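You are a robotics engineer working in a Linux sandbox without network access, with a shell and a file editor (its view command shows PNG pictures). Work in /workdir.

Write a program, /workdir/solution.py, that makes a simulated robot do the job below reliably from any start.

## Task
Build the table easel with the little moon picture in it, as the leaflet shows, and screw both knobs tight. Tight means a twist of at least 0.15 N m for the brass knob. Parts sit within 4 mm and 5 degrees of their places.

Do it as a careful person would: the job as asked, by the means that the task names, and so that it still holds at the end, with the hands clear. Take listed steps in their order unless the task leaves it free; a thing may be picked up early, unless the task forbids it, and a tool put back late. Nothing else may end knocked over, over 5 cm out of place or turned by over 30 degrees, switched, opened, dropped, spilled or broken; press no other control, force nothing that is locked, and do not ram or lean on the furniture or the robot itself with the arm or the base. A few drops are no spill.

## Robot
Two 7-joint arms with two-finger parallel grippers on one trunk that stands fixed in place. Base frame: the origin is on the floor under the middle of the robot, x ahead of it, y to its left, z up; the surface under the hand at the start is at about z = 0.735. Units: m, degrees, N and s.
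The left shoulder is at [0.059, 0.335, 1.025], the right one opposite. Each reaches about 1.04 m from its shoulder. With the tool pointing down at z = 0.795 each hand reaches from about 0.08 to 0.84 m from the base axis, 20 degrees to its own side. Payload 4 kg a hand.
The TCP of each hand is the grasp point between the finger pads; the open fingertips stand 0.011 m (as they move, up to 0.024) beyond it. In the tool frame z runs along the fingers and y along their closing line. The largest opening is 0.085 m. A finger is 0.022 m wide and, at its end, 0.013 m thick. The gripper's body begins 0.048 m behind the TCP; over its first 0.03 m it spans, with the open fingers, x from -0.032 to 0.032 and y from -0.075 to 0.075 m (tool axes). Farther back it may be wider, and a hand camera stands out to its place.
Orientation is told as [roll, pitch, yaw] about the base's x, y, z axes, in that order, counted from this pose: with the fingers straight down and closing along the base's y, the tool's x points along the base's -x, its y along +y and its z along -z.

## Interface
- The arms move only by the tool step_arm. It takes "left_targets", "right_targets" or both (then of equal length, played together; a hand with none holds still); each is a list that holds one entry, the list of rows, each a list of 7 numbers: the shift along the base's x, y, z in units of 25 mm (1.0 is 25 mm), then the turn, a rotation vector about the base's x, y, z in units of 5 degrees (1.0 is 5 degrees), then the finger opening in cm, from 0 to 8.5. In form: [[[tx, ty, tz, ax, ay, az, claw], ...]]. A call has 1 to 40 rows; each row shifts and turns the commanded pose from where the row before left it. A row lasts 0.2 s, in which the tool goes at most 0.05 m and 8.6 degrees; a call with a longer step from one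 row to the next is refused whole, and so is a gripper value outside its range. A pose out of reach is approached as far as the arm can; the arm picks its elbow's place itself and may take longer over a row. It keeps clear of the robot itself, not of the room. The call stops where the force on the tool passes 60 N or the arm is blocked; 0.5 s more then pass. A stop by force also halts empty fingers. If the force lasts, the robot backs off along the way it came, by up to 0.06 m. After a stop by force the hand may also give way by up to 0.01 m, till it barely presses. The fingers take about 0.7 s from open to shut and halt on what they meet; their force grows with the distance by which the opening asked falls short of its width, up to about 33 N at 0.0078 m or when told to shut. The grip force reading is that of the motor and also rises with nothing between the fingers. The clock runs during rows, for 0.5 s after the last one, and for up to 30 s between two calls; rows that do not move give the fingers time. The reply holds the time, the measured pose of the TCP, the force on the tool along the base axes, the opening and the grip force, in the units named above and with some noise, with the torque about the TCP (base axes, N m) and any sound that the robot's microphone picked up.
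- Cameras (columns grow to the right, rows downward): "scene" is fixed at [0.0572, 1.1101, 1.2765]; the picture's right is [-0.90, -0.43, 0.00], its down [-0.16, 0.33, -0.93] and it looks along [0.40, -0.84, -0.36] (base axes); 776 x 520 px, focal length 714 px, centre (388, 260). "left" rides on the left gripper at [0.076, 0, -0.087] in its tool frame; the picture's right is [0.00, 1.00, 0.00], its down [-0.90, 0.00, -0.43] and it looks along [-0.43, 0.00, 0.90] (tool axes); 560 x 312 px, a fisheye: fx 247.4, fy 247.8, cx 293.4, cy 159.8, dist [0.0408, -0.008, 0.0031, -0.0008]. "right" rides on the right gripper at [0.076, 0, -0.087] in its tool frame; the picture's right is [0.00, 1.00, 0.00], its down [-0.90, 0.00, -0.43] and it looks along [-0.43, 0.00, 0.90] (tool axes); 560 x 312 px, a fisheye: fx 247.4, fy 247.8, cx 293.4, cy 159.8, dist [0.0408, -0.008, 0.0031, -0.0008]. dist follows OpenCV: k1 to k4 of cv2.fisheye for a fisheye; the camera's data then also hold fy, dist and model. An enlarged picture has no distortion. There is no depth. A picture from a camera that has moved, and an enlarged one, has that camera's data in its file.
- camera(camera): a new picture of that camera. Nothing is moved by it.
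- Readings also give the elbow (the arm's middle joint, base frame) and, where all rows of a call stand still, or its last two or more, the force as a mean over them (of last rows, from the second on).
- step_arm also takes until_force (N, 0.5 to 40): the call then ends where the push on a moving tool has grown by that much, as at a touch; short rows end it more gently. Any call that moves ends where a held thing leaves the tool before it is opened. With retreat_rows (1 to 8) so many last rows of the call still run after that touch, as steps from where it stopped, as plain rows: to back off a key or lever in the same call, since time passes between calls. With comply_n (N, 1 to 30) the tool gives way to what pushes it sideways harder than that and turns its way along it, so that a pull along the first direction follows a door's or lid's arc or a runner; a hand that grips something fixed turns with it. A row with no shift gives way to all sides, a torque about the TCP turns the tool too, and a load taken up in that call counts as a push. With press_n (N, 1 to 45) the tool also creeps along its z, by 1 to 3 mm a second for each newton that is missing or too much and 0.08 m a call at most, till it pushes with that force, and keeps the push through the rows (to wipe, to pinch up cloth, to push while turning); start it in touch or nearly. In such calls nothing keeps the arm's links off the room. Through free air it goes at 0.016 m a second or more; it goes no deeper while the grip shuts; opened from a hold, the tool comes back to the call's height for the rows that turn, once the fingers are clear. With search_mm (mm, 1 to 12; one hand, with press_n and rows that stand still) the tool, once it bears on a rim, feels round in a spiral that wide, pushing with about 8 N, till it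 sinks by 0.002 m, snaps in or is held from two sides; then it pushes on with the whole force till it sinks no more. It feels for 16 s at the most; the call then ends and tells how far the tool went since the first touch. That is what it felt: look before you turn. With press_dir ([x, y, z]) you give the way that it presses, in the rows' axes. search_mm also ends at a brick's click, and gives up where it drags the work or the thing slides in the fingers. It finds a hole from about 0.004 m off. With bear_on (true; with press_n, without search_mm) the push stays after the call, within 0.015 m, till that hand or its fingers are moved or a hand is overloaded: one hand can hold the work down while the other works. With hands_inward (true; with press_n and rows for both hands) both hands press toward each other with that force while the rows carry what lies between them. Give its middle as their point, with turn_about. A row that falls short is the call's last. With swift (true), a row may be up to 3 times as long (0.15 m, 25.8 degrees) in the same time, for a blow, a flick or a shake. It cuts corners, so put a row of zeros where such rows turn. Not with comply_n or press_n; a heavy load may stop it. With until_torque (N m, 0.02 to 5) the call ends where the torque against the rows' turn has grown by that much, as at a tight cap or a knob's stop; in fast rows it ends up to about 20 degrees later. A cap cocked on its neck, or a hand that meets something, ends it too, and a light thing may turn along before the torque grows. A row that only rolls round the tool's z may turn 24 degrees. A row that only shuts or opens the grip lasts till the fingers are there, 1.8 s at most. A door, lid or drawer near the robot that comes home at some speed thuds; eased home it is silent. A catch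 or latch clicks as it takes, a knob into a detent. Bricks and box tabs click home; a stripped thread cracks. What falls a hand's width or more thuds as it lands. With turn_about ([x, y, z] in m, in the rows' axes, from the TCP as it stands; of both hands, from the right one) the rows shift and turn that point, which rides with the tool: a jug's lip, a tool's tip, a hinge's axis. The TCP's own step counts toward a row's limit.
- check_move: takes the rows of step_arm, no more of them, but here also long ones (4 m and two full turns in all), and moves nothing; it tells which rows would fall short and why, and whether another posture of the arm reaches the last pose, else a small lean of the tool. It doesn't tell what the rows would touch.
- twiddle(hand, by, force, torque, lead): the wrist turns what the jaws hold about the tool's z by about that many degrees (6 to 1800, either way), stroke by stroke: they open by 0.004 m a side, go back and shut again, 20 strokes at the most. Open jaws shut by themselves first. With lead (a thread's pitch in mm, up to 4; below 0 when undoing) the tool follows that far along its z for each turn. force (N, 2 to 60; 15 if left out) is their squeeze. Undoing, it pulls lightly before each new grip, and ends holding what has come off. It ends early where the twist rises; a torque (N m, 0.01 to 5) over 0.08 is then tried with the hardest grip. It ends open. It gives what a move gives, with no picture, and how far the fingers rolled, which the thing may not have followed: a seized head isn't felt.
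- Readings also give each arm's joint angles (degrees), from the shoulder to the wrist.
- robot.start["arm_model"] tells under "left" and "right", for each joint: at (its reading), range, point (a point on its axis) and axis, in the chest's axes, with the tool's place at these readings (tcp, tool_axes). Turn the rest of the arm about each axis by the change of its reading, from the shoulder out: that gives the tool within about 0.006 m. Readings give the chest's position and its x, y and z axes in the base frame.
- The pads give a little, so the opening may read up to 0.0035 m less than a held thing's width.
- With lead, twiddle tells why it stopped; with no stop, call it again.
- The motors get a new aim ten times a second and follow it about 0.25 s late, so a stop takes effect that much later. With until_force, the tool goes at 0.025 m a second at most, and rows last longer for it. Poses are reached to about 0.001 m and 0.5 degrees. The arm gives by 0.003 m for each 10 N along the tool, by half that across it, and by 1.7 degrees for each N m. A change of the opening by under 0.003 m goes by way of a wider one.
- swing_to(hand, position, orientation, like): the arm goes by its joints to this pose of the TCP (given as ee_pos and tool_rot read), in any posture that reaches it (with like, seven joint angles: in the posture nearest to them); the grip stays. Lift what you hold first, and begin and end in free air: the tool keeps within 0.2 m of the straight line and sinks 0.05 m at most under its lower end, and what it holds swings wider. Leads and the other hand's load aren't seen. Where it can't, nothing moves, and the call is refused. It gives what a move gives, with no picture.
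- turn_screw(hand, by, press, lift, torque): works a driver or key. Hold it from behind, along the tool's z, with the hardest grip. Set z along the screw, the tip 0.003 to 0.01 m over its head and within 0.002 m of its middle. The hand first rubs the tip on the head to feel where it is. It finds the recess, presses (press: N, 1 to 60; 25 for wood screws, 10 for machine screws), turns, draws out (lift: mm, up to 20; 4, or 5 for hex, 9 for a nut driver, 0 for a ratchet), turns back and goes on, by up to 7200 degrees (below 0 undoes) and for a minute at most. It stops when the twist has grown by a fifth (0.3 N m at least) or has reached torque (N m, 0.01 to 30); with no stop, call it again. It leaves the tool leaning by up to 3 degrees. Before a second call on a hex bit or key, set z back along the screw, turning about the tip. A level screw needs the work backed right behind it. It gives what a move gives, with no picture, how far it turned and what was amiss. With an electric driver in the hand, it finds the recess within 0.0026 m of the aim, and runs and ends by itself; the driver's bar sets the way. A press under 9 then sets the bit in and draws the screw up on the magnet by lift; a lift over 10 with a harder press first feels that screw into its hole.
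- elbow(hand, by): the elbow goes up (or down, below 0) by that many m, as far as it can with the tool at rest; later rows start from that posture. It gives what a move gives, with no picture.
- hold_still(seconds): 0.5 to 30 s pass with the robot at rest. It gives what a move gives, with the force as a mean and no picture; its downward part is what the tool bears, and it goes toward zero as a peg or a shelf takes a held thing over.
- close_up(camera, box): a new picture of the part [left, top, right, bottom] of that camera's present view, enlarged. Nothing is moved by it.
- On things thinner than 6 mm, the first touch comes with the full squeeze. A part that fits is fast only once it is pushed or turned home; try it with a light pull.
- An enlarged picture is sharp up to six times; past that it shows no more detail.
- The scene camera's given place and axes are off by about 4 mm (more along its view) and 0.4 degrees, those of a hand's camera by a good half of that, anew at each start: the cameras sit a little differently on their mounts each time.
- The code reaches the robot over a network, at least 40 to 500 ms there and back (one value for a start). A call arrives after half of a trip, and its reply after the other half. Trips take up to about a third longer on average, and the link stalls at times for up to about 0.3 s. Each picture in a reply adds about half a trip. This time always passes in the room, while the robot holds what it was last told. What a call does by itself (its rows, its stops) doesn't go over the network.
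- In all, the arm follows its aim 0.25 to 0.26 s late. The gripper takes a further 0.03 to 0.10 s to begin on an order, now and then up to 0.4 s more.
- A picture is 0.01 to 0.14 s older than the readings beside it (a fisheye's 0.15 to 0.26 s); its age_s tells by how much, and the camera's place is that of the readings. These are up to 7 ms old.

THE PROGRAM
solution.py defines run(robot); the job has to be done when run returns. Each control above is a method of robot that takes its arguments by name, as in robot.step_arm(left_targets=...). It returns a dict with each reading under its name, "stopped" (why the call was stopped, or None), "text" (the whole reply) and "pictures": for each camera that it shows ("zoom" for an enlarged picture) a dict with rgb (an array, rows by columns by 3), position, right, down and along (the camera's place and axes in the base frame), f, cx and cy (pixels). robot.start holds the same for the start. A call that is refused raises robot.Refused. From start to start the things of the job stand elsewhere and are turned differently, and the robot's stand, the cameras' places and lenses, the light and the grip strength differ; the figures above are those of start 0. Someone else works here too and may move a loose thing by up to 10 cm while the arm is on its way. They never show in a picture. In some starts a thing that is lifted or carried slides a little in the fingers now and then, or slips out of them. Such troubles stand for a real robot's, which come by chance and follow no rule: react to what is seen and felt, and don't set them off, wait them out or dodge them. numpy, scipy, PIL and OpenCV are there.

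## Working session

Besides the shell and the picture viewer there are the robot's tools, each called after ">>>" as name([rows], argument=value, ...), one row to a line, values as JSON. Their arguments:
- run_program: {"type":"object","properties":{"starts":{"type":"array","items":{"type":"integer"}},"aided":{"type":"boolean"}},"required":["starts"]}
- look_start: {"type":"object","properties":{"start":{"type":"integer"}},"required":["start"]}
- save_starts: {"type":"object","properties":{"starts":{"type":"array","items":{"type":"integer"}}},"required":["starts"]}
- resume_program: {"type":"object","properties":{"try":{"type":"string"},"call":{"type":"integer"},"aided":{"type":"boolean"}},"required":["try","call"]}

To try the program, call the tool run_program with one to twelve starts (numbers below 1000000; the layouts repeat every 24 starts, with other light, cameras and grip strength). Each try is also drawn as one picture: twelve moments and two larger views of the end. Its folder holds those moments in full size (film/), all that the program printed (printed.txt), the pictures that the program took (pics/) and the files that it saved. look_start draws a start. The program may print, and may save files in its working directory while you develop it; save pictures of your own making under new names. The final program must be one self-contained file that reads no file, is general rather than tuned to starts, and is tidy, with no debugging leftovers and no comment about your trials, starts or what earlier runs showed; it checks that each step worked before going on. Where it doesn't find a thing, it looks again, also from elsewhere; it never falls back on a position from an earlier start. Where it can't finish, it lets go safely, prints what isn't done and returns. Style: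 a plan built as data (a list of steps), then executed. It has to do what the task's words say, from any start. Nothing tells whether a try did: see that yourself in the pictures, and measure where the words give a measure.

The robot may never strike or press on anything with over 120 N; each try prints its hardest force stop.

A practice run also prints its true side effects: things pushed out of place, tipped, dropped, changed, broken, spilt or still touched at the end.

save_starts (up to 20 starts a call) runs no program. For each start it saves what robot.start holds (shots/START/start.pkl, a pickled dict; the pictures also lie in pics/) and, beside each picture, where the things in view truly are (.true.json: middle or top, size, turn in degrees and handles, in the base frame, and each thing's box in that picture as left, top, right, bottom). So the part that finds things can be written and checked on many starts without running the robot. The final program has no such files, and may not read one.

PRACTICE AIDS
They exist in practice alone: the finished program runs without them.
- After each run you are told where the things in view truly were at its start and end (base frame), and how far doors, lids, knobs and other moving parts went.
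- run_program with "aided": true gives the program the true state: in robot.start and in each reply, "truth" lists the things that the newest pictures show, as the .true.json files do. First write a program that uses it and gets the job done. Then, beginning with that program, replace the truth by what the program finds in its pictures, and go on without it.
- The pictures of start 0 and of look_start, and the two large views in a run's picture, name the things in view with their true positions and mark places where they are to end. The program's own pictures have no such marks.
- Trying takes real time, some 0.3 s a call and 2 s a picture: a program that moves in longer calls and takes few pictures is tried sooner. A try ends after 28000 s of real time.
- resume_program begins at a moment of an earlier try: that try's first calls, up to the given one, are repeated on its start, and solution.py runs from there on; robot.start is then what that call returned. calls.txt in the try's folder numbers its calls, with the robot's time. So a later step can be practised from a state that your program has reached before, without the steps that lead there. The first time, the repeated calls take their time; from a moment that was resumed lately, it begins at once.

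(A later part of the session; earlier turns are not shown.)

```bash
cd /workdir; python3 - <<'E'
import sys; sys.path.insert(0,'dev')
from sub import sub
sub('src/25_vision.py',"DARK, GLARE = 60, 245\n","DARK, GLARE = 25, 245\n")
sub('src/20_shapes.py',"key=lambda way: way[1][2, :3] @ pose[2, :3])","key=lambda way: way[1][2, :3] @ pose[2, :3] - 0.01 * abs(TABLE_Z + way[1][2, 3] - pose[2, 3]))")
f='src/40_workplace.py'
sub(f,'''    def rides(self, thing):''','''    @contextmanager
    def supposed_at(self, pose):
        """Plan as if the part were at another pose."""
        real, self.pose = self.pose, pose
        try:
            yield
        finally:
            self.pose = real

    def rides(self, thing):''')
sub(f,'''                part.pose, part.lost = part.origin[0], True
''','''                part.pose, part.lost = part.origin[0], True
                self.set_claw(arm, min(OPEN, width + 0.008))
''')
sub(f,'''        """Correct a part's pose from the views; False if it is not about where it was thought to be."""
        pivot = frame(part.middle) if pivot is None else pivot
        guesses = [pivot @ nudge @ inverse(pivot) @ part.pose for nudge in nudges]
        pose = best_fit(self.whole(part), guesses, views, self.screens(part), 1.5 if self.mounted(part) else 0.8,
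                        spread=spread, pivot=pivot, windows=windows)
        if pose is not None:
            part.pose = pose
        return pose is not None
''','''        """Correct a part's pose from the views; returns the share of its edges found, 0 if it is not about there."""
        pivot = frame(part.middle) if pivot is None else pivot
        shape, screens, tolerance = self.whole(part), self.screens(part), 1.5 if self.mounted(part) else 0.8
        guesses = [pivot @ nudge @ inverse(pivot) @ part.pose for nudge in nudges]
        pose = best_fit(shape, guesses, views, screens, tolerance, spread=spread, pivot=pivot, windows=windows)
        if pose is None:
            return 0.0
        part.pose = pose
        return support(shape, pose, views, screens, tolerance)[1]
''')
sub(f,'''    if any(moving.at(pose).gap(obstacles, 0.02) < margin for pose in path):
        return None
''','''    for pose in path:
        if moving.at(pose).gap(obstacles, 0.02) < (margin if distance(pose, path[0]) < 0.04 else max(margin, -MM)):
            return None
''')

f='src/50_handling.py'
s=open(f).read()
a=s.index('def pinches('); b=s.index('def room_to_open(')
s=s[:a]+'''def pinches(floor, width, spots, turns, leans, low=0.002, beyond=0.007):
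    """Grips in a part's frame. The fingertips end `low` over a floor frame, around a spot (x, y, cost) of it.

    At turn 0 they close along the floor's y, with the camera toward -x; a lean above 0 raises the camera.
    Leaning fingers reach up to `beyond` past the spot.
    """
    grips = []
    for (x, y, cost), turn, (rank, lean) in itertools.product(spots, turns, enumerate(leans)):
        tip = shift(-np.clip(lean * 0.0003, -beyond, beyond), 0, low + 0.011 * abs(np.sin(np.radians(lean))))
        pose = floor @ shift(x, y) @ spin(Z, turn) @ tip @ spin(Y, lean) @ DOWN @ shift(z=-fingertip(width))
        grips.append(Grip(pose, width, cost + 0.1 * rank))
    return grips


def slat_grips(*sections):
    """Grips across a slat, whichever way up it lies; a section is (roll, middle, floor, width), in mm."""
    return [grip for roll, y, z, width in sections
            for grip in pinches(spin(X, roll) @ shift(0, y * MM, z * MM), width * MM, MIDDLE, BOTH_WAYS,
                                (0, 15, -15, 30, -30, 45, 58))]


def knob_grips():
    """Grips for a knob that stands or lies, and slanting ones that turn it from the one way to the other."""
    on_side, on_dome = (inverse(rest) for _, rest in KNOB.rests[1:])
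    grips = pinches(np.eye(4), KNOB_WIDTH, CENTRE, ALL_ROUND, (0, 20, -20, 35, -35, 50))
    grips += pinches(on_dome, KNOB_WIDTH, CENTRE, ALL_ROUND, (0,))
    for turn in ALL_ROUND:
        grips += pinches(spin(Z, turn) @ on_side, KNOB_WIDTH, [(0.006, 0, 0)], BOTH_WAYS, (0,))
    for floor, (leans, beyond) in itertools.product((shift(z=-KNOB_DROP), on_dome),
                                                    (((55, 62), 0.005), ((-35, -28), 0.002))):
        grips += pinches(floor, KNOB_WIDTH, [(0, 0, 0.3)], ALL_ROUND, leans, beyond=beyond)
    return grips


BOTH_WAYS = (0, 180)
KNOB_WIDTH, KNOB_DROP = 0.0255, 0.004
CENTRE = [(0, 0, 0)]
MIDDLE = [(0, 0, 0), (0.02, 0, 0.2), (-0.02, 0, 0.2)]
ALONG_MAST = [(0.1, 0, 0), (0.085, 0, 0.15), (0.12, 0, 0.15), (0.14, 0, 0.4), (0.07, 0, 0.5)]
MOUNTING_GRIPS = {
    MAST: pinches(inverse(MAST.rest), 0.014, ALONG_MAST, [180], (-25, -12, 0, 10))
    + pinches(inverse(MAST.rest), 0.014, ALONG_MAST, [0], (25, 12, 0, 40, -10)),
    LEDGE: pinches(shift(0, -0.0265, PLATE), 0.005, CENTRE, BOTH_WAYS, (0,), low=0.0006),
    PICTURE: pinches(shift(z=0.086), 0.015, MIDDLE, BOTH_WAYS, (0, 15, -15)),
    BAR: pinches(shift(y=-0.0075), 0.043, MIDDLE, BOTH_WAYS, (0, 15, -15, 30, -30)),
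    KNOB: pinches(np.eye(4), KNOB_WIDTH, CENTRE, ALL_ROUND, (0,)),
}
SHIFTING_GRIPS = {
    BASE: pinches(SEAT @ shift(z=-0.027), 0.034, CENTRE, BOTH_WAYS, (0, 20, -20)),
    MAST: pinches(inverse(MAST.rest), 0.014, [(0.085, 0, 0), (0.05, 0, 0.3), (0.12, 0, 0.3), (0.02, 0, 0.6)],
                  BOTH_WAYS, (0, 25, -25)),
    LEDGE: slat_grips((0, -7.5, 0, 43), (180, 7.5, -9, 43), (-90, -6, -8, 12), (90, 9, 7, 18)),
    PICTURE: MOUNTING_GRIPS[PICTURE],
    HOLDER: (pinches(np.eye(4), 0.08, [(0, -0.029, 0)], [-90], (50, 60))
             + pinches(np.eye(4), 0.08, [(0, -0.029, 0.1)], [90], (-30, -22, -38))),
    BAR: slat_grips((0, -7.5, 0, 43), (180, 7.5, -18, 43), (-90, -9, -8, 18), (90, 9, 7, 18)),
    KNOB: knob_grips(),
}


def picking(part_pose, grip, rise):
    pick = part_pose @ grip.pose
    return [pick @ STAND_OFF, pick, *(change @ pick for change in rise)]


def placing(target, grip, way):
    put = target @ grip.pose
    return [target @ shift(*offset) @ grip.pose for offset in way] + [put, put @ STAND_OFF]


'''+s[b:]
a=s.index('def holds('); b=s.index('def rehearse_move(')
s=s[:a]+'''def lifting(work, part, height):
    """The changes of pose by which a part is taken up; one that has caught on the easel is levelled and drawn off."""
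    if caught_at(work, part.shape, part.pose) is None:
        return [shift(z=height if part.carrier or part.shape.lies_flat(part.pose) else 0.04)]
    seat, axis = work.one(BASE).pose @ SEAT, part.pose[:3, 2]
    up = seat[:3, 2]
    level = shift(*up * MAST_X[1] * np.linalg.norm(cross(axis, up))) @ about(part.middle, tipping(axis, up))
    fitting = FITTINGS[part.shape]
    rest = fitting.places[0][2, 3] + fitting.way[0][2] - (inverse(seat) @ level @ part.pose)[2, 3]
    return [level, shift(*up * max(rest, LIFT)) @ level]


def holds(work, part, grips, height=LIFT):
    """The ways to take hold of a part and lift it, the best first; none if something lies on it."""
    load, rise, found = work.load(part), lifting(work, part, height), []
    if part.carrier is None and len(rise) == 1 and load.at(shift(z=0.008) @ part.pose).gap(work.solids(part)) < -2 * MM:
        return found
    for arm in work.arms:
        obstacles = work.obstacles(arm, part)
        for grip in grips:
            picks = picking(part.pose, grip, rise)
            opening = room_to_open(arm, grip, picks, obstacles)
            if opening and hand_boxes(opening).at(grip.pose).gap(load) > 0:
                cost = (grip.cost + 0.3 * (opening < min(OPEN, grip.width + 0.01)) + max(map(arm.strain, picks))
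                        + distance(arm.pose, picks[1]) + angle_between(arm.pose, picks[1]) / 900)
                found.append(Hold(cost, arm, grip, rise))
    return sorted(found, key=lambda hold: hold.cost)


def choose_move(work, part, ways_to_hold, targets, way, place=None, suits=lambda target: True):
    """The easiest way to carry a part to one of the targets, rehearsed from end to end, or None."""
    obstacles, options = {arm: work.obstacles(arm, part) for arm in work.arms}, []
    for (cost, arm, grip, rise), target in itertools.product(ways_to_hold, targets):
        cost += max(map(arm.strain, placing(target, grip, way))) + angle_between(part.pose, target) / 400
        if cost < np.inf:
            options.append((cost, Move(arm, part, grip, rise, target, way, place)))
    roomy = (move for _, move in sorted(options, key=lambda option: option[0])
             if room_to_open(move.arm, move.grip, placing(move.target, move.grip, way), obstacles[move.arm]))
    return first(move for move in itertools.islice(roomy, 16)
                 if suits(move.target) and rehearse_move(move, work.load(part), obstacles[move.arm]))


'''+s[b:]
a=s.index('def free_sites('); b=s.index('def make_room(')
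s=s[:a]+'''def free_sites(work, part, stance, turns):
    """Poses on the table where a part would rest clear of everything; near, roomy ones in easy reach first."""
    load, others = work.load(part), work.solids(part) + work.room.at(shift(z=-0.02))
    if work.holder_home is not None and part.shape is not HOLDER:
        others += HOLDER.boxes.at(work.holder_home)
    here, options, taken = apply(stance, part.shape.middle) * (1, 1, 0) + TABLE_Z * Z, [], []
    spots = table_grid(((work.edge + 0.03, work.edge + 0.32), (-0.4, 0.45)), 0.02, 0).reshape(-1, 3)
    for spot, (rank, turn) in itertools.product(spots, enumerate(turns)):
        pose = frame(spot) @ spin(Z, turn) @ frame(-here) @ stance
        gap = load.at(pose).gap(others, 0.06)
        if gap > 0.007 and load.at(pose).corners()[..., 0].min() > work.edge + 0.012:
            slack = work.arm_at(spot[1]).slack(frame(spot + 0.12 * Z) @ DOWN)
            cost = np.linalg.norm(spot - here) + 0.1 * rank / len(turns) - 1.5 * gap + 4 * max(0.0, 0.03 - slack)
            options.append((cost, pose))
    for _, pose in sorted(options, key=lambda option: option[0]):
        if all(distance(pose, other) > 0.025 or angle_between(pose, other) > 10 for other in (part.pose, *taken)):
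            taken.append(pose)
            yield pose


def choose_carry(work, part, site, ways_to_hold=None):
    """A move that stands a loose part at a site on the table, or None."""
    ways_to_hold = ways_to_hold or holds(work, part, SHIFTING_GRIPS[part.shape])
    return choose_move(work, part, ways_to_hold, [site], [LIFT * site[2, :3]])


def choose_shift(work, part, suits, turns=None):
    """A move that stands a loose part at some free site where `suits()` holds, or None."""
    def suitable(site):
        with part.supposed_at(site):
            return suits()

    turns = turns or ([0, 15, -15] if part.shape is HOLDER else [0, 45, -45, 90, -90, 180])
    ways_to_hold = holds(work, part, SHIFTING_GRIPS[part.shape])
    sites = free_sites(work, part, part.shape.laid(part.pose)[1], turns) if ways_to_hold else ()
    sites = filter(suitable, itertools.islice(sites, 100))
    return first(choose_carry(work, part, site, ways_to_hold) for site in itertools.islice(sites, 12))


def tumbles(work, part):
    """The ways to hold a part and turn it a quarter nearer to its usual rest, each with the pose that it then has."""
    turns = part.shape.laid(part.pose)[0]
    for hold, quarter in itertools.product(holds(work, part, SHIFTING_GRIPS[part.shape]), (90, -90)):
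        fewer, stance = part.shape.laid(part.pose @ hold.grip.pose @ spin(Y, quarter) @ inverse(hold.grip.pose))
        if fewer < turns and (stance @ hold.grip.pose)[2, 2] < -0.4:
            yield hold, shift(z=KNOB_DROP * (part.shape is KNOB and not fewer)) @ stance


def choose_righting(work, part):
    """A move that brings a part which has fallen over nearer to its usual rest, or None."""
    def leads_on(site):
        with part.supposed_at(site):
            return part.shape.laid(site)[0] == 0 or first(tumbles(work, part))

    def tumble(hold, stance):
        sites = list(itertools.islice(free_sites(work, part, stance, ALL_ROUND), 240))
        return choose_move(work, part, [hold], sites, [LIFT * stance[2, :3]], suits=leads_on)

    return (first(itertools.starmap(tumble, itertools.islice(tumbles(work, part), 8)))
            or choose_shift(work, part, lambda: first(tumbles(work, part))))


'''+s[b:]
s=s.replace("Grip = namedtuple('Grip', 'pose width cost')\n","Grip = namedtuple('Grip', 'pose width cost')\nHold = namedtuple('Hold', 'cost arm grip rise')\n")
s=s.replace('''GENTLE = 0.007
''','''GENTLE = 0.007
IN_HAND = (2, 0.8, 2, 0.5, 2, 0.5)
SMALL_SLIPS = [shift(x * MM, 0, z * MM) @ spin(Y, turn) for x, z, turn in (
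    (0, 0, 0), (8, 0, 0), (-8, 0, 0), (0, 7, 0), (0, 0, 8), (0, 0, -8))]
WIDE_SLIPS = [shift(x * MM, 0, z * MM) @ about(0.015 * Z, spin(Y, turn))
              for turn in (0, 9, -9, 18, -18, 27, -27, 36, -36) for x in (0, 8, -8, 16, -16) for z in (0, 7, 14)]
''')
a=s.index('def check_loose(')
s=s[:a]+'''def check_loose(work, part, views, spread):
    """Fit a part that is about to be gripped; it counts as lost if it is not about where it was."""
    picture = work.one(PICTURE)
    if part is picture:
        seen = work.refit(part, views, (6, 6, 0.3, 3, 0.1, 4), part.pose, windows=COARSE[1:])
    elif picture.carrier is part:
        seen = work.refit(picture, views, spread, windows=MEDIUM)
        if seen:
            find_holder(work, views)
    else:
        seen = work.refit(part, views, spread, windows=MEDIUM)
    if not seen:
        part.lost = True
        raise Trouble(f'the {part.shape.name} is no longer where it was')


def find_in_hand(work, arm, views):
    """Measure how the held part sits in the fingers, also if it has slid far; 0 if that is not plain to see."""
    part = work.held(arm)
    share = work.refit(part, views, IN_HAND, arm.pose, SMALL_SLIPS, MEDIUM)
    return share if share > 0.7 else work.refit(part, views, IN_HAND, arm.pose, WIDE_SLIPS, MEDIUM) or share


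def gripped_elsewhere(work, arm):
    """Whether a picture shows that the fingers have closed on another stretch of the part than was meant."""
    part = work.held(arm)
    meant, along = part.local, part.local[:3, :3] @ part.shape.lengthwise
    slides = [shift(*along * step / 100) for step in sorted(range(-9, 10), key=abs)]
    work.refit(part, [work.picture(arm, [part])], IN_HAND, arm.pose, slides, MEDIUM)
    found, part.local = part.local, meant
    return distance(found, meant) > 7 * MM


def pick_up(work, move):
    """Look at the part from near by, grip it and lift it."""
    arm, part, grip = move.arm, move.part, move.grip
    riders = [other for other in work.parts if other.rides(part)]
    work.aim(arm, riders, 0.26, (10, 25, 40), like=part.pose @ grip.pose)
    check_loose(work, part, [work.picture(arm, riders)], (6, 6, 0.05, 0.02, 0.02, 4))
    work.go(arm, part.pose @ grip.pose @ STAND_OFF)
    check_loose(work, part, [work.picture(arm, riders)], (1.5, 1.5, 0.05, 0.02, 0.02, 0.7))
    if part.shape is HOLDER and work.holder_home is None:
        work.holder_home = part.pose
    pick = part.pose @ grip.pose
    opening = room_to_open(arm, grip, [pick], work.obstacles(arm, part))
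    if not opening:
        raise Trouble(f'there is no room to grip the {part.shape.name}')
    work.set_claw(arm, opening)
    work.settle(arm, pick @ shift(z=-0.035))
    blocked = work.feel(arm, pick, 6) > 3 * MM
    if not blocked:
        work.set_claw(arm, GENTLE if part.shape is PICTURE else 0.0)
    miss = (inverse(arm.pose) @ pick)[:3, 3] * (1, 0, 1)
    part.origin = part.pose, part.carrier, grip
    part.put(arm.pose @ frame(miss) @ inverse(grip.pose), arm)
    if blocked or not 0.6 * grip.width < arm.width < grip.width + 2 * MM or gripped_elsewhere(work, arm):
        part.put(*part.origin[:2])
        part.lost = True
        open_and_leave(work, arm, opening)
        raise Trouble(f'the fingers did not close on the {part.shape.name} as they should')
    work.gripped[arm] = arm.width
    stops = [arm.aim, *(change @ arm.aim for change in move.rise)]
    work.drive(arm, [pose for a, b in zip(stops, stops[1:]) for pose in glide(a, b, step=0.012, angle=1.5)], rest=0)


def open_and_leave(work, arm, opening):
    """Ease off, open the fingers and draw the hand back."""
    work.drive(arm, [arm.pose], rest=0)
    work.set_claw(arm, opening)
    work.drive(arm, glide(arm.aim, arm.aim @ STAND_OFF, step=0.015))


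def release(work, arm, grip, carrier=None):
    opening = room_to_open(arm, grip, [arm.pose], work.obstacles(arm)) or min(OPEN, grip.width + 0.008)
    work.let_go(arm, carrier)
    open_and_leave(work, arm, opening)


def set_down(work, arm, grip, site, height=LIFT, carrier=None):
    """Stand the held part at a site, coming from so high above it and allowing for how it sits in the fingers."""
    part = work.held(arm)
    held_as, hover = part.local, shift(z=height) @ site
    work.go(arm, hover @ inverse(held_as))
    find_in_hand(work, arm, [work.picture(arm, [part])])
    if part.shape.near(part.local, held_as, 3 * MM, 2.5):
        part.local = held_as
    elif found := work.way(arm, hover @ inverse(part.local)):
        work.travel(arm, found[0])
    put = shift(z=-height) @ arm.aim
    if not work.feel(arm, shift(z=0.005) @ put, 3):
        work.feel(arm, shift(z=-0.003) @ put, 2, pace=0.001)
    release(work, arm, grip, carrier)
    part.pose = site if carrier else part.shape.laid(site)[1]


def put_back(work, arm):
    """Return the held part to where it was taken from; if that is no free place on the table, to one that is."""
    part = work.held(arm)
    origin, carrier, grip = part.origin
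    if part.shape is PICTURE:
        return set_down(work, arm, grip, origin, 0.04, carrier)
    stance, obstacles = part.shape.laid(origin)[1], work.obstacles(arm)
    free = part.shape.lies_flat(origin) and work.load(part).at(origin).gap(work.solids(part)) > -MM
    for site in itertools.chain([stance] * free, itertools.islice(free_sites(work, part, stance, ALL_ROUND), 240)):
        hover = shift(z=LIFT) @ site @ inverse(part.local)
        if room_to_open(arm, grip, [hover, hover @ STAND_OFF], obstacles) and work.way(arm, hover):
            return set_down(work, arm, grip, site)
    raise Trouble(f'there is no place to put the {part.shape.name} down')


def carry(work, move):
    pick_up(work, move)
    set_down(work, move.arm, move.grip, move.target)


'''
open(f,'w').write(s)

f='src/60_finding.py'
s=open(f).read()
a=s.index('def search_table('); b=s.index('def calibrate(')
s=s[:a]+'''def more_and_more(work, views):
    """The views as they are, and then again and again with one more, from another place."""
    yield views
    for spot in MORE_SPOTS:
        views.append(look_down(work, *spot, lean=10))
        yield views


def search_table(work, shape, views, part=None, tolerance=0.6):
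    """Find a thing that rests on the table in its usual way."""
    for views in more_and_more(work, views):
        pose = search(shape, views, work.screens(part), work.area, tolerance)
        if pose is not None:
            return pose
    raise Trouble(f'the {shape.name} is not in sight')


'''+s[b:]
a=s.index('def find_holder('); b=s.index('def find_parts(')
s=s[:a]+'''def find_holder(work, views):
    """Fit the holder that the picture stands in; where it does not show well, it is taken to be right under it."""
    picture = work.one(PICTURE)
    standing = picture.pose
    if not work.all(HOLDER):
        work.parts.append(Part(HOLDER, standing))
    holder = work.one(HOLDER)
    holder.pose, holder.lost = HOLDER.laid(standing)[1], False
    picture.put(standing, None)
    work.refit(holder, views, (3, 3, 0.05, 0.02, 0.02, 1), holder.pose,
               [shift(x * MM) for x in (0, 6, -6, 12, -12, 18, -18)], FINE)
    picture.put(standing, holder)


'''+s[b:]
a=s.index('def has_moved(')
s=s[:a]+'''# ---------------------------------------------------------------- finding a part again

def free_places(work, shape):
    taken = [part.place for part in work.all(shape)]
    return [place for place in FITTINGS[shape].places if not any(place is other for other in taken)]


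def caught_at(work, shape, pose):
    """The free place on the easel that a thing at this pose is part of the way into, or None."""
    for place in free_places(work, shape) if shape in FITTINGS else ():
        local = inverse(work.one(BASE).pose @ SEAT @ place) @ pose
        x, y, height = apply(local, shape.middle) - shape.middle
        if np.hypot(x, y) < 0.015 and -0.005 < height < FITTINGS[shape].entry + 0.03 and local[2, 2] > 0.9:
            return place
    return None


def search_anyhow(work, part, views, area, ruled_out, enough):
    """The pose of a part that may lie any way up, on other things or on its way into the easel; or None."""
    shape, screens, seat = part.shape, work.screens(part), work.one(BASE).pose @ SEAT

    def allowed(pose):
        above = apply(pose, shape.core)[:, 2].min() > TABLE_Z - 3 * MM
        return above and has_room(shape, pose, ruled_out) and (
            caught_at(work, shape, pose) is not None or has_room(shape, pose, screens))

    ways = ((0, 0), (0, 0.012), (0, 0.03), (0, 0.055)) if shape is KNOB else ((0, 0), (0, 0.014), (6, 0), (13, 0), (22, 0))
    stances = [(rest, slope, height) for _, rest in shape.rests for slope, height in ways
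               if shape.boxes.at(rest).corners()[..., 2].max() < 0.05 or not (slope or height)]
    guesses = list(itertools.islice(filter(allowed, guess(shape, stances, views, screens, area)), 100))
    guesses += [seat @ place @ shift(z=height) @ about(shape.middle, tilt) for place in free_places(work, shape)
                for height in np.arange(0, FITTINGS[shape].entry + 0.012, 0.011)
                for tilt in (np.eye(4), spin(Y, 6), spin(Y, -6), spin(X, 12))]
    return best_fit(shape, guesses, views, screens, 0.8, allowed, enough, spread=ANYHOW,
                    windows=MEDIUM if shape is KNOB else COARSE)


def look_around(work, part):
    """Near pictures of a part, from three sides."""
    idle = [arm for arm in work.arms if not work.held(arm)]
    arm, views = max(idle, key=lambda arm: arm.slack(frame(part.middle) @ DOWN)), []
    for leans in ((10, 25), (35, 50), (35, 50)):
        work.aim(arm, [part], 0.27, leans, lambda sight: -sum(sight @ view.pose[:3, 2] for view in views))
        views.append(work.picture(arm, [part]))
    return views


def note_how_it_lies(work, part, views):
    """A part that was found may lie flat on the table, stand in its holder, or have dropped into its place."""
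    flat, place = part.shape.laid(part.pose)[1], caught_at(work, part.shape, part.pose)
    if place is not None:
        in_base = SEAT @ FITTINGS[part.shape].settling @ place
        if sits(work, part, in_base, views):
            part.carrier, part.local, part.place = work.one(BASE), in_base, place
    elif part.shape.near(part.pose, flat, 2.5 * MM, 10):
        part.pose = flat
        work.refit(part, views, NUDGED, windows=FINE)
        if part.shape is PICTURE and abs(flat[2, 3] - TABLE_Z - PICTURE.rest[2, 3]) < 0.1 * MM:
            find_holder(work, views)


def find_fallen(work, part, views):
    """Find a part however it lies: roughly from above, and then from near by."""
    ruled_out = Boxes()
    for views in more_and_more(work, views):
        pose = search_anyhow(work, part, views, work.area, ruled_out, 0.4)
        if pose is not None:
            part.put(pose, None)
            near, area = look_around(work, part), [(at - 0.13, at + 0.13) for at in part.middle[:2]]
            pose = search_anyhow(work, part, near, area, Boxes(), ENOUGH_EDGES)
            if pose is not None:
                part.pose = pose
                return note_how_it_lies(work, part, near)
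            ruled_out += part.boxes()
    raise Trouble(f'the {part.shape.name} is not in sight')


def has_moved(work, part, views):
    """Whether the views show the place of a loose part, but not the part."""
    screens, core = work.screens(part), apply(part.pose, part.shape.core)
    in_sight = max(view.shows(core, screens).mean() for view in views) > 0.7
    return in_sight and support(work.whole(part), part.pose, views, screens, 2.0)[1] < 0.4


def review(work):
    """Get ready for a move: find the parts that are not where they were, and park the hands, empty."""
    idle = [arm for arm in work.arms if not work.held(arm)]
    for arm in idle:
        work.park(arm)
    views = [work.picture(arm) for arm in idle]
    for part in work.parts:
        if part.place is None and part.shape is not HOLDER and not any(map(part.rides, work.arms)):
            part.lost = part.lost or has_moved(work, part, views)
    picture, holder = work.one(PICTURE), work.one(HOLDER)
    if picture.carrier is holder:
        picture.lost = holder.lost = picture.lost or holder.lost
    for part in work.parts:
        if part.lost and part.shape in FITTINGS:
            find_fallen(work, part, views)
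        elif part.lost:
            part.pose = search_table(work, work.whole(part), views, part, 1.5)
        part.lost = False
    for arm in work.arms:
        if work.held(arm):
            put_back(work, arm)
        work.park(arm)


'''
open(f,'w').write(s)
E
```

```text
(no output)
```

```bash
cd /workdir; python3 - <<'E'
import sys; sys.path.insert(0,'dev')
from sub import sub
f='src/50_handling.py'
sub(f,'''    elif picture.carrier is part:
        seen = work.refit(picture, views, spread, windows=MEDIUM)
        if seen:
            find_holder(work, views)
    else:
        seen = work.refit(part, views, spread, windows=MEDIUM)
    if not seen:
''','''    else:
        seen = work.refit(part, views, spread, windows=MEDIUM)
    if not seen and picture.carrier is part and work.refit(picture, views, spread, windows=MEDIUM):
        find_holder(work, views)
    elif not seen:
''')
f='src/70_mounting.py'
sub(f,'FITTINGS = (\n','FITTINGS = {fitting.shape: fitting for fitting in (\n')
sub(f,'''            [(0, 0, 0.045), (0, 0, 0.022)], STUD_LENGTH - PLATE, 0.04),
)
''','''            [(0, 0, 0.045), (0, 0, 0.022)], STUD_LENGTH - PLATE, 0.04),
)}
''')
sub(f,'''NUDGED = (2, 2, 0.05, 0.02, 0.02, 1.5)
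IN_HAND = (2, 0.8, 2, 0.5, 2, 0.5)
SLIPS = [shift(x * MM, 0, z * MM) @ spin(Y, turn) for x, z, turn in (
    (0, 0, 0), (8, 0, 0), (-8, 0, 0), (0, 7, 0), (0, 0, 8), (0, 0, -8))]
''','')
sub('src/25_vision.py','ANYHOW = ','NUDGED = (2, 2, 0.05, 0.02, 0.02, 1.5)\nANYHOW = ')
sub(f,'    for fitting in FITTINGS:\n','    for fitting in FITTINGS.values():\n')
sub(f,'''def choose_mounting(work, fitting, part):
    """A move that takes a loose part to a free place on the easel, or None."""
    base, taken = work.one(BASE), [other.place for other in work.all(fitting.shape)]
    places = [place for place in fitting.places if not any(place is other for other in taken)]
    ways_to_hold = holds(work, part, MOUNTING_GRIPS[part.shape], fitting.rise * Z)
    return first(choose_move(work, part, ways_to_hold, targets(fitting, base.pose, place), fitting.way, place)
                 for place in far_first(places, base.pose, work.arm_at(part.middle[1])))


def choose_staging(work, fitting, part):
    """A move that sets a part, or the holder with it, where it can be mounted from; or None."""
    def suits():
        handy = work.arm_at(part.middle[1]).slack(frame(part.middle + 0.08 * Z) @ DOWN) > 0.015
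        return handy and choose_mounting(work, fitting, part)

    return choose_shift(work, part.carrier or part, suits)
''','''def choose_mounting(work, part):
    """A move that takes a loose part to a free place on the easel, or None."""
    base, fitting = work.one(BASE), FITTINGS[part.shape]
    ways_to_hold = holds(work, part, MOUNTING_GRIPS[part.shape], fitting.rise)
    return first(choose_move(work, part, ways_to_hold, targets(fitting, base.pose, place), fitting.way, place)
                 for place in far_first(free_places(work, part.shape), base.pose, work.arm_at(part.middle[1])))


def choose_staging(work, part):
    """A move that rights a part, or sets it, or the holder with it, where it can be mounted from; or None."""
    def suits():
        handy = work.arm_at(part.middle[1]).slack(frame(part.middle + 0.08 * Z) @ DOWN) > 0.015
        return handy and choose_mounting(work, part)

    if part.shape.laid(part.pose)[0]:
        return choose_righting(work, part)
    return choose_shift(work, part.carrier or part, suits)
''')
sub(f,'''    return (pose is not None and angle_between(pose, target) < 4
            and distance(pose @ frame(part.shape.middle), target @ frame(part.shape.middle)) < 3.5 * MM)
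''','''    return pose is not None and part.shape.near(pose, target, 3.5 * MM, 4)
''')
sub(f,'''    def __init__(self, work, fitting, move):
        self.work, self.fitting, self.move = work, fitting, move
''','''    def __init__(self, work, move):
        self.work, self.fitting, self.move = work, FITTINGS[move.part.shape], move
''')
sub(f,"SEAT @ fitting.settling @ inverse(SEAT) @ self.in_base","SEAT @ self.fitting.settling @ inverse(SEAT) @ self.in_base")
sub(f,'''        self.measure(views + [self.watch_across(views[-1])], NUDGED)
        work.settle(arm, self.tool_at(*self.fitting.way[1]))
''','''        self.measure(views + [self.watch_across(views[-1])], NUDGED)
        work.settle(arm, self.tool_at(0, 0, self.fitting.way[1][2]))
''')
s=open(f).read()
a=s.index('    def measure_grip('); b=s.index('    def start_thread(')
s=s[:a]+'''    def measure_grip(self, views):
        """Fit the held part; it is to be gripped anew if it has slid so far that it cannot go in like that."""
        work, arm, part, grip = self.work, self.arm, self.part, self.move.grip
        before, seen = part.local, find_in_hand(work, arm, views[:1] if part.shape is KNOB else views)
        if not part.shape.near(part.local, inverse(grip.pose), 3 * MM, 7):
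            poses = placing(self.base.pose @ self.in_base, grip._replace(pose=inverse(part.local)), self.fitting.way)
            if part.shape is KNOB or not room_to_open(arm, grip, poses, work.obstacles(arm)):
                raise Trouble(f'the {part.shape.name} has slid in the fingers')
        if part.shape is KNOB:
            part.local = before
            work.refit(part, views, (2, 0.4, 0.5, 0.02, 0.02, 0.02), arm.pose, windows=FINE)
        return seen or part.shape is KNOB

    def press(self, path, force, **options):
        self.work.drive(self.arm, path, press_n=force, press_dir=(-self.move.target[:3, 2]).tolist(), **options)

    def ease_in(self):
        """Feel round for the way in where the part has caught on a rim; True if it then sank.

        Only a mast is held firmly enough for the robot's own search; the others are rocked to and fro, lightly.
        """
        arm, axes, sunk = self.arm, self.arm.aim[:3, :3], max(self.height - 0.012, 0.003)
        if self.part.shape is MAST:
            self.press([arm.aim], 10, rest=2, search_mm=3)
            if self.height < sunk:
                self.work.drive(arm, glide(arm.aim, frame(arm.aim[:3, 3], axes), angle=1.5))
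        for radius in (1.2, 1.8, 2.4) * (self.part.shape is not MAST):
            if self.height > sunk:
                ring = [apply(frame(axes=self.move.target[:3, :3]) @ spin(Z, angle), radius * MM * X)
                        for angle in range(0, 361, 45)]
                self.press([shift(*offset) @ arm.aim for offset in ring] + [arm.aim], 3)
        return self.height < sunk

    def push_home(self):
        """Slide the part down to its place; True once it is there."""
        entry = self.fitting.entry
        stages = (entry + 0.003, 4, 0.005), (max(entry - 0.006, 0.002), 2.5, 0.0006), (0.002, 6, 0.004), (0.002, 6, 0.004)
        for height, force, pace in stages:
            if self.height > height + 2 * MM and self.work.feel(self.arm, self.tool_over(height), force, pace) > MM:
                if not self.ease_in():
                    return False
        if self.height < 5 * MM:
            self.press([self.arm.aim], 10, rest=7)
        return abs(self.height) < 5 * MM

'''+s[b:]
a=s.index('        confirm(work, arm, part, self.settled'); b=s.index('# ---------------------------------------------------------------- the knobs')
s=s[:a]+'''        if not confirm(work, arm, part, self.settled, [self.watch()] if part.shape is not KNOB else []):
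            part.put(part.pose, None)
            part.lost = True
            raise Trouble(f'the {part.shape.name} does not sit in its place')
        part.place = self.move.place


def confirm(work, arm, part, in_base, views):
    """Whether a part that the hand has just let go of sits on the easel, seen from several places if need be."""
    base = work.one(BASE)
    for leans in (None, (45, 60), (25,)):
        if leans:
            work.aim(arm, [part, base], 0.3, leans, lambda sight: -abs(sight @ views[-1].pose[:3, 2]))
        views = views + [work.picture(arm, [part, base])]
        if sits(work, part, in_base, views):
            part.local = in_base
            return True
    return False


'''+s[b:]
s=s.replace('''TIGHT = 0.24
''','''TIGHT, TIGHT_ENOUGH = 0.22, 0.185
FOOT_ENDS = [(x, y, cost) for x in (-0.066, 0.066) for y, cost in ((0.064, 0), (-0.039, 0.2))]
FOOT_TOUCHES = pinches(shift(z=0.011), 0.0, FOOT_ENDS, ALL_ROUND, (45, 30, 60, -30), low=0.0)
ROLLING = Boxes.spans((-45, 45, -45, 45, -31, 24), (-78, 78, -78, 78, -81, -31), (-104, 104, -104, 104, -230, -81))
''')
a=s.index('def tighten(')
s=s[:a]+'''def tighten(work, arm, seated, pressing):
    """Turn a knob on in small steps, reading the twist after each; True once it is tight."""
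    for _ in range(4):
        regrip(work, arm, seated, 0)
        work.drive(arm, [arm.aim], rest=5 if pressing else 0, **pressing)
        twists = [0.0] * 10
        while (inverse(arm.pose) @ seated)[2, 3] > 0 and arm.wrist < 120:
            roll(work, arm, 8 if np.mean(twists[-2:]) < 0.08 else 3, **pressing)
            twists.append(-arm.torque @ arm.pose[:3, 2])
            if np.mean(twists[-3:]) > TIGHT or np.mean(twists[-10:]) > TIGHT_ENOUGH:
                return True
        if len(twists) > 16 and np.mean(twists[-4:]) < 0.07:
            break
    return False


def run_down(work, arm, seated, steadied):
    """Turn a knob down its thread till it is tight; an easel that is not steadied is pressed down through the knob."""
    for stroke in range(1, 19):
        regrip(work, arm, seated, -STROKE)
        if roll(work, arm, STROKE - arm.wrist, until_torque=0.1) or stroke % 9 == 0:
            if tighten(work, arm, seated, {} if steadied else {'press_n': 10}):
                return
    raise Trouble('the knob does not come tight')


def way_to_foot(work, arm, keep_off):
    """A path to stand off from a foot of the easel, and the pose just over that foot; or None."""
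    hand, obstacles = hand_boxes(0.0), work.obstacles(arm) + keep_off
    overs = [(touch.cost, shift(z=LIFT) @ work.one(BASE).pose @ touch.pose) for touch in FOOT_TOUCHES]
    options = [(cost + max(arm.strain(over), arm.strain(over @ STAND_OFF)), over) for cost, over in overs]
    roomy = (over for cost, over in sorted(options, key=lambda option: option[0]) if cost < np.inf
             and hand.at(over).gap(obstacles) > 0.008 and hand.at(shift(z=-LIFT) @ over).gap(work.room) > 0.004)
    for over in itertools.islice(roomy, 16):
        found = route(arm, arm.aim, arm.joints, over @ STAND_OFF, hand, obstacles)
        if found and rehearse(arm, found[1], glide(over @ STAND_OFF, over), hand, obstacles, 0.005) is not None:
            return found[0], over
    return None


@contextmanager
def steadying(work, arm, keep_off):
    """Hold the easel down by a foot with the tips of a shut hand, so that it cannot turn; tells if that hand can."""
    found = way_to_foot(work, arm, keep_off)
    if not found:
        yield False
        return
    path, over = found
    work.set_claw(arm, 0.0)
    work.travel(arm, path)
    try:
        if work.feel(arm, over, 6) or not work.feel(arm, shift(z=-LIFT - 0.006) @ over, 3, pace=0.002):
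            raise Trouble('the foot of the easel is not where it was seen')
        work.drive(arm, [arm.aim], rest=8, press_n=12, press_dir=[0, 0, -1], bear_on=True)
        yield True
    finally:
        work.drive(arm, glide(arm.aim, over, step=0.006) + glide(over, over @ STAND_OFF, step=0.015))


'''
open(f,'w').write(s)

f='src/80_plan.py'
sub(f,'''    except Trouble as trouble:
        print(f'  {trouble}')
''','''    except (Trouble, ArithmeticError, LookupError, ValueError, cv2.error) as trouble:
        print(f'  {trouble}')
''')
sub(f,'def mount(work, fitting):','def mount(work, shape):')
sub(f,'work.all(fitting.shape) if part.place is None)','work.all(shape) if part.place is None)')
sub(f,'way(work, fitting, part) for way','way(work, part) for way')
sub(f,'''    review(work)
    move = next_move(work, loose()[0], choose)
    if move.place is None:
        return carry(work, move)
    pick_up(work, move)
    Insertion(work, fitting, move).carry_out()
''','''    count = len(loose())
    review(work)
    if len(loose()) < count:
        return
    move = next_move(work, loose()[0], choose)
    if move.place is None:
        carry(work, move)
    else:
        pick_up(work, move)
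        Insertion(work, move).carry_out()
''')
s=open(f).read()
a=s.index('    ways_to_hold = holds(work, knob'); b=s.index('def return_holder(')
s=s[:a]+'''    ways_to_hold = holds(work, knob, MOUNTING_GRIPS[KNOB], 0.0)
    if not ways_to_hold:
        raise Trouble('the knob is out of reach')
    arm, grip = ways_to_hold[0].arm, ways_to_hold[0].grip
    work.aim(arm, [knob, base], 0.3, (30, 45), like=knob.pose @ grip.pose)
    if not see_easel(work, [work.picture(arm, [base])], ON_TABLE):
        base.lost = True
        raise Trouble('the easel is no longer where it was')
    work.go(arm, knob.pose @ grip.pose @ STAND_OFF)
    in_base = SEAT @ knob.place
    with steadying(work, work.other(arm), ROLLING.at(knob.pose @ grip.pose)) as steadied:
        see_easel(work, [work.picture(arm, [base])], NUDGED)
        work.set_claw(arm, 0.045)
        try:
            work.settle(arm, knob.pose @ grip.pose @ shift(z=-0.03))
            if work.feel(arm, knob.pose @ grip.pose, 6) > 3 * MM:
                raise Trouble('the fingers do not get round the knob')
            run_down(work, arm, base.pose @ in_base @ grip.pose, steadied)
        finally:
            open_and_leave(work, arm, 0.045)
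    if not confirm(work, arm, knob, in_base, []):
        raise Trouble('the knob does not sit down on the bar')
    knob.tight = True


'''+s[b:]
s=s.replace('MASTS, LEDGES, PICTURES, BARS, KNOBS = FITTINGS\nMOST_TRIES = 8\n','MOST_TRIES = 12\n')
for n in ('MAST','LEDGE','PICTURE','BAR','KNOB'): s=s.replace('(%sS,)'%n,'(%s,)'%n)
open(f,'w').write(s)
# dev
sub('dev/tail.py','for i, f in enumerate(FITTINGS):','for i, f in enumerate(FITTINGS.values()):')
sub('dev/tail.py','return FITTINGS[p[1]].places[p[2]]','return list(FITTINGS.values())[p[1]].places[p[2]]')
sub('dev/rl.py','return FITTINGS[p[1]].places[p[2]]','return list(FITTINGS.values())[p[1]].places[p[2]]')
sub('dev/tail.py',"_note('   refit', part.shape.name, ok,","_note('   refit', part.shape.name, round(float(ok), 2) or False,")
sub('dev/tail.py',"        except Trouble as e:\n            _note('!! TROUBLE', e,","        except Exception as e:\n            _note('!! TROUBLE' if isinstance(e, Trouble) else '!! TROUBLE CRASH ' + traceback.format_exc(), e,")
sub('dev/tail.py',"_pick_up = pick_up\n","""_search_anyhow = search_anyhow
def search_anyhow(work, part, views, *a):
    t0 = time.process_time(); pose = _search_anyhow(work, part, views, *a)
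    _note('   anyhow', part.shape.name, [v.n for v in views], pose is not None and (_fmt(pose), part.shape.laid(pose)[0], part.shape.lies_flat(pose), [round(float(support(part.shape, pose, [v], work.screens(part), 0.8)[1]), 2) for v in views]), 'cpu%.0f' % (time.process_time() - t0))
    return pose
_pick_up = pick_up
""")
sub('dev/kin.py',"G['confirm']=lambda work,arm,part,in_base,views:setattr(part,'local',in_base)","G['confirm']=lambda work,arm,part,in_base,views:setattr(part,'local',in_base) or True")
sub('dev/kin.py',"def _rd(work,arm,seated):\n","def _rd(work,arm,seated,steadied):\n    o=work.other(arm); work.note.append('H%d'%np.degrees(np.arccos(-o.pose[2,2])) if steadied else 'NOHELP')\n")
sub('dev/kin.py',"    return _feel(self,arm,goal,force,pace,**o)","    return _feel(self,arm,goal,force,pace,**o) or (.006 if pace==.002 else 0)")
sub('dev/kin.py',"    if jig: jig(work)\n    find_holder(work,[])","    find_holder(work,[])\n    if jig: jig(work)")
E
cd dev; time ./kall.sh kin.py 0 1 2 3 4 5 6 7
```

```text
0 ok mas:L11/88 mas:L0/0*(-5,-43,45) mas:L25/75 led:L0/10 LOW-50 hol:L30/30*(-97,9,0) pic:L0/10 bar:R14/18 kno:L0/10 NOHELP kno:L0/10 NOHELP LOW-49 hol:L30/30*(97,-9,0) sw5 el10 t624 cpu15
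1 ok mas:L25/65 mas:L11/78 led:R0/10 hol:R29/29*(-40,-43,0) pic:L0/10 bar:R14/18 kno:L0/10 NOHELP kno:L20/20*(6,-25,0) kno:R0/10 NOHELP hol:R29/29*(40,43,0) sw3 el4 t590 cpu23
3 ok mas:R11/78 mas:L25/75 led:R0/10 pic:L0/10 bar:R0/10 kno:L0/10 NOHELP kno:L0/10 NOHELP sw3 el5 t510 cpu12
2 ok bas:L10/10*(-2,-37,59) mas:L0/90 mas:L0/0*(-38,30,0) mas:L0/100 led:R0/10 LOW-52 hol:L29/29*(-186,27,0) pic:L0/10 bar:R0/10 kno:L0/10 H59 kno:L0/10 H59 LOW-50 hol:L29/29*(186,-27,0) sw5 el9 t690 cpu22
4 ok mas:R0/80 mas:L11/78 led:R0/10 hol:R50/50*(-51,32,0) pic:L0/10 bar:R0/10 kno:L0/10 NOHELP kno:L0/10 H59 hol:R50/50*(51,-32,0) sw2 el8 t578 cpu10
5 ok bas:L10/10*(23,0,175) mas:L11/78 mas:L0/0*(-34,-4,0) mas:L11/78 led:L0/10 hol:L30/30*(-91,47,15) pic:L0/10 bar:R0/10 kno:L0/10 NOHELP kno:L0/10 H59 hol:L30/30*(91,-47,15) sw2 el7 t681 cpu19
6 ok bas:L22/22*(12,9,179) mas:L11/78 mas:L11/88 led:R14/14*(-6,-30,44) led:R0/10 hol:L29/29*(-122,11,0) pic:L0/10 bar:R0/10 kno:L0/10 H59 kno:L35/35*(-88,3,0) kno:L0/10 H59 hol:L29/29*(122,-11,0) sw3 el7 t710 cpu14
7 ok bas:L10/10*(31,-5,178) mas:L25/65 mas:L11/88 led:R0/10 pic:L14/18 bar:R0/10 kno:L0/10 H59 kno:L0/10 H59 sw3 el4 t576 cpu8
real	1m8.649s
user	2m9.591s
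sys	0m0.601s
```

```bash
cd /workdir/dev; cat > u3.py <<'E'
from kin import *
_w=way_to_foot
def w(work,arm,keep_off):
    hand=hand_boxes(0.); b=work.one(BASE); c=Counter()
    for t in FOOT_TOUCHES:
        over=shift(z=LIFT)@b.pose@t.pose
        k='reach' if arm.slack(over)<.004 or arm.slack(over@STAND_OFF)<.004 else 'strain' if max(arm.strain(over),arm.strain(over@STAND_OFF))==np.inf else 'keep' if hand.at(over).gap(keep_off)<.008 else 'other' if hand.at(over).gap(work.other(arm).boxes())<.008 else 'easel' if hand.at(over).gap(work.load(b).at(b.pose))<.008 else 'solids' if hand.at(over).gap(work.solids())<.008 else 'room' if hand.at(shift(z=-LIFT)@over).gap(work.room)<.004 else 'ok'
        c[k]+=1
    r=_w(work,arm,keep_off); print(arm.name,b.pose[:2,3],round(heading(b.pose[:3,0])),dict(c),bool(r)); return r
G['way_to_foot']=w
sim(int(sys.argv[1]))
E
./kall.sh u3.py 0 1 3 4
```

```text
right [0.549 0.05 ] -17 {'reach': 83, 'easel': 34, 'strain': 28, 'keep': 45, 'ok': 2} False
right [0.549 0.05 ] -17 {'reach': 83, 'keep': 56, 'strain': 28, 'easel': 25} False
0 ok mas:L11/88 mas:L0/0*(-5,-43,45) mas:L25/75 led:L0/10 LOW-50 hol:L30/30*(-97,9,0) pic:L0/10 bar:R14/18 kno:L0/10 NOHELP kno:L0/10 NOHELP LOW-49 hol:L30/30*(97,-9,0) sw5 el10 t624 cpu14
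left [ 0.418 -0.03 ] 71 {'keep': 71, 'strain': 53, 'ok': 3, 'reach': 34, 'easel': 31} False
right [ 0.418 -0.03 ] 71 {'strain': 67, 'keep': 72, 'easel': 26, 'ok': 4, 'reach': 23} False
1 ok mas:L25/65 mas:L11/78 led:R0/10 hol:R29/29*(-40,-43,0) pic:L0/10 bar:R14/18 kno:L0/10 NOHELP kno:L20/20*(6,-25,0) kno:R0/10 NOHELP hol:R29/29*(40,43,0) sw3 el4 t590 cpu23
left [ 0.534 -0.025] 90 {'keep': 62, 'reach': 65, 'strain': 37, 'ok': 3, 'easel': 25} False
right [ 0.534 -0.025] 90 {'keep': 68, 'strain': 40, 'easel': 26, 'reach': 56, 'ok': 2} False
3 ok mas:R11/78 mas:L25/75 led:R0/10 pic:L0/10 bar:R0/10 kno:L0/10 NOHELP kno:L0/10 NOHELP sw3 el5 t510 cpu10
right [ 0.582 -0.084] -1 {'reach': 64, 'easel': 32, 'strain': 35, 'keep': 56, 'ok': 5} False
left [ 0.582 -0.084] -1 {'reach': 90, 'keep': 64, 'ok': 5, 'strain': 25, 'easel': 7, 'room': 1} True
4 ok mas:R0/80 mas:L11/78 led:R0/10 hol:R50/50*(-51,32,0) pic:L0/10 bar:R0/10 kno:L0/10 NOHELP kno:L0/10 H59 hol:R50/50*(51,-32,0) sw2 el8 t578 cpu8
```

```bash
cd /workdir/dev; cat > u3.py <<'E'
from kin import *
_w=way_to_foot
def w(work,arm,keep_off):
    hand=hand_boxes(0.); b=work.one(BASE); print(arm.name,b.pose[:2,3],round(heading(b.pose[:3,0])))
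    for x,y,_ in FOOT_ENDS:
      for lean in (30,45,60,70):
        row=''
        for turn in ALL_ROUND:
          t=pinches(shift(z=.011),0,[(x,y,0)],[turn],[lean],0)[0]
          over=shift(z=LIFT)@b.pose@t.pose
          k='.' if arm.slack(over)<.004 or arm.slack(over@STAND_OFF)<.004 else 's' if max(arm.strain(over),arm.strain(over@STAND_OFF))==np.inf else 'e' if hand.at(over).gap(work.load(b).at(b.pose))<.008 else 'k' if hand.at(over).gap(keep_off)<.008 else 'o' if hand.at(over).gap(work.other(arm).boxes())<.008 else 'p' if hand.at(over).gap(work.solids())<.008 else 'r' if hand.at(shift(z=-LIFT)@over).gap(work.room)<.004 else 'Y'
          if k=='Y' and not route(arm,arm.aim,arm.joints,over@STAND_OFF,hand,work.obstacles(arm)): k='n'
          row+=k
        print('  ',x,y,lean,row,end='')
      print()
    return _w(work,arm,keep_off)
G['way_to_foot']=w
sim(int(sys.argv[1]))
E
./kall.sh u3.py 0 3
```

```text
left [ 0.534 -0.025] 90
   -0.066 0.064 30 esseee....ee   -0.066 0.064 45 esskke....ee   -0.066 0.064 60 essnY......e   -0.066 0.064 70 ssssY......e
   -0.066 -0.039 30 essee......e   -0.066 -0.039 45 essee......e   -0.066 -0.039 60 essee......e   -0.066 -0.039 70 essse......e
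   0.066 0.064 30 esseeeeeseee   0.066 0.064 45 essskee...ee   0.066 0.064 60 ssssne....se   0.066 0.064 70 ssssne.....e
   0.066 -0.039 30 eesseee...ee   0.066 -0.039 45 eeseee.....e   0.066 -0.039 60 esssee.....e   0.066 -0.039 70 esssee.....e
right [ 0.534 -0.025] 90
   -0.066 0.064 30 eeeeseeeeese   -0.066 0.064 45 eekssseee...   -0.066 0.064 60 sessssses...   -0.066 0.064 70 .essssse....
   -0.066 -0.039 30 eeesseeee...   -0.066 -0.039 45 .eesseee....   -0.066 -0.039 60 .eesssee....   -0.066 -0.039 70 .eesssee....
   0.066 0.064 30 eeeesseeee..   0.066 0.064 45 .ekksseee...   0.066 0.064 60 .kYsssse....   0.066 0.064 70 ..Ysssse....
   0.066 -0.039 30 .eeessee....   0.066 -0.039 45 .eeessee....   0.066 -0.039 60 ..eessee....   0.066 -0.039 70 ..esssee....
3 ok mas:R11/78 mas:L25/75 led:R0/10 pic:L0/10 bar:R0/10 kno:L0/10 NOHELP kno:L0/10 NOHELP sw3 el5 t510 cpu10
right [0.549 0.05 ] -17
   -0.066 0.064 30 .....eeeseee   -0.066 0.064 45 .....eeeseee   -0.066 0.064 60 ......nsssee   -0.066 0.064 70 ......nssse.
   -0.066 -0.039 30 e...eeesseee   -0.066 -0.039 45 .....eesseee   -0.066 -0.039 60 .....eesssee   -0.066 -0.039 70 .....eesssee
   0.066 0.064 30 .....eeesee.   0.066 0.064 45 ......eesee.   0.066 0.064 60 ......essee.   0.066 0.064 70 ......essee.
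   0.066 -0.039 30 ....eeesseee   0.066 -0.039 45 .....eessee.   0.066 -0.039 60 .....eessee.   0.066 -0.039 70 .....eessse.
right [0.549 0.05 ] -17
   -0.066 0.064 30 .....eeeseee   -0.066 0.064 45 .....eeeseee   -0.066 0.064 60 ......ksssee   -0.066 0.064 70 ......nssse.
   -0.066 -0.039 30 e...eeesseee   -0.066 -0.039 45 .....eesseee   -0.066 -0.039 60 .....eesssee   -0.066 -0.039 70 .....eesssee
   0.066 0.064 30 .....eeesee.   0.066 0.064 45 ......eesee.   0.066 0.064 60 ......essee.   0.066 0.064 70 ......essee.
   0.066 -0.039 30 ....eeesseee   0.066 -0.039 45 .....eessee.   0.066 -0.039 60 .....eessee.   0.066 -0.039 70 .....eessse.
0 ok mas:L11/88 mas:L0/0*(-5,-43,45) mas:L25/75 led:L0/10 LOW-50 hol:L30/30*(-97,9,0) pic:L0/10 bar:R14/18 kno:L0/10 NOHELP kno:L0/10 NOHELP LOW-49 hol:L30/30*(97,-9,0) sw5 el10 t624 cpu11
```

```bash
cd /workdir; cat dev/tw.py | head -30; python3 dev/tw.py '026*' 2>&1 | cut -c1-420 | head -70
```

```text
import re,sys,numpy as np
from scipy.spatial.transform import Rotation as R
for r in sys.argv[1:]:
    print(r); prev=None; out=''
    for l in open(f'/workdir/runs/{r}/trace.txt'):
        if l.startswith('!!') and 'screw' in l: out+='\n'+l.strip()[:80]
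        if l.startswith('== ') and 'screw' in l: out+='\n'+l.strip()
        m=re.search(r'^(\d+) .* ([LR]) n\d+ p(\[.*?\]) r(\[.*?\]) F(\[.*?\]) T(\[.*?\]) w([\d.]+)',l)
        if not m: continue
        p,rot,F,T=(np.array(eval(m[k])) for k in (3,4,5,6)); M=R.from_euler('xyz',rot,degrees=True); z=M.apply([0,0,-1])
        d=0 if prev is None else (M*prev.inv()).as_rotvec(degrees=True)@z; prev=M
        if 'tighten/roll' in l: out+=' %.2f/%.1f/%.0f'%(-T@z,float(m[7]),p[2]%100)
        elif 'run_down/tighten/drive' in l: out+='\n   %s press z%.1f:'%(m[1],p[2]%100)
        elif 'run_down/roll' in l: out+=' [%d%s]'%(d%360 if d<-20 else d,'S%.2f'%(-T@z) if 'STOP' in l else '')
    print(out)
026*
Traceback (most recent call last):
  File "/workdir/dev/tw.py", line 5, in <module>
    for l in open(f'/workdir/runs/{r}/trace.txt'):
             ~~~~^^^^^^^^^^^^^^^^^^^^^^^^^^^^^^^^
FileNotFoundError: [Errno 2] No such file or directory: '/workdir/runs/026*/trace.txt'
```

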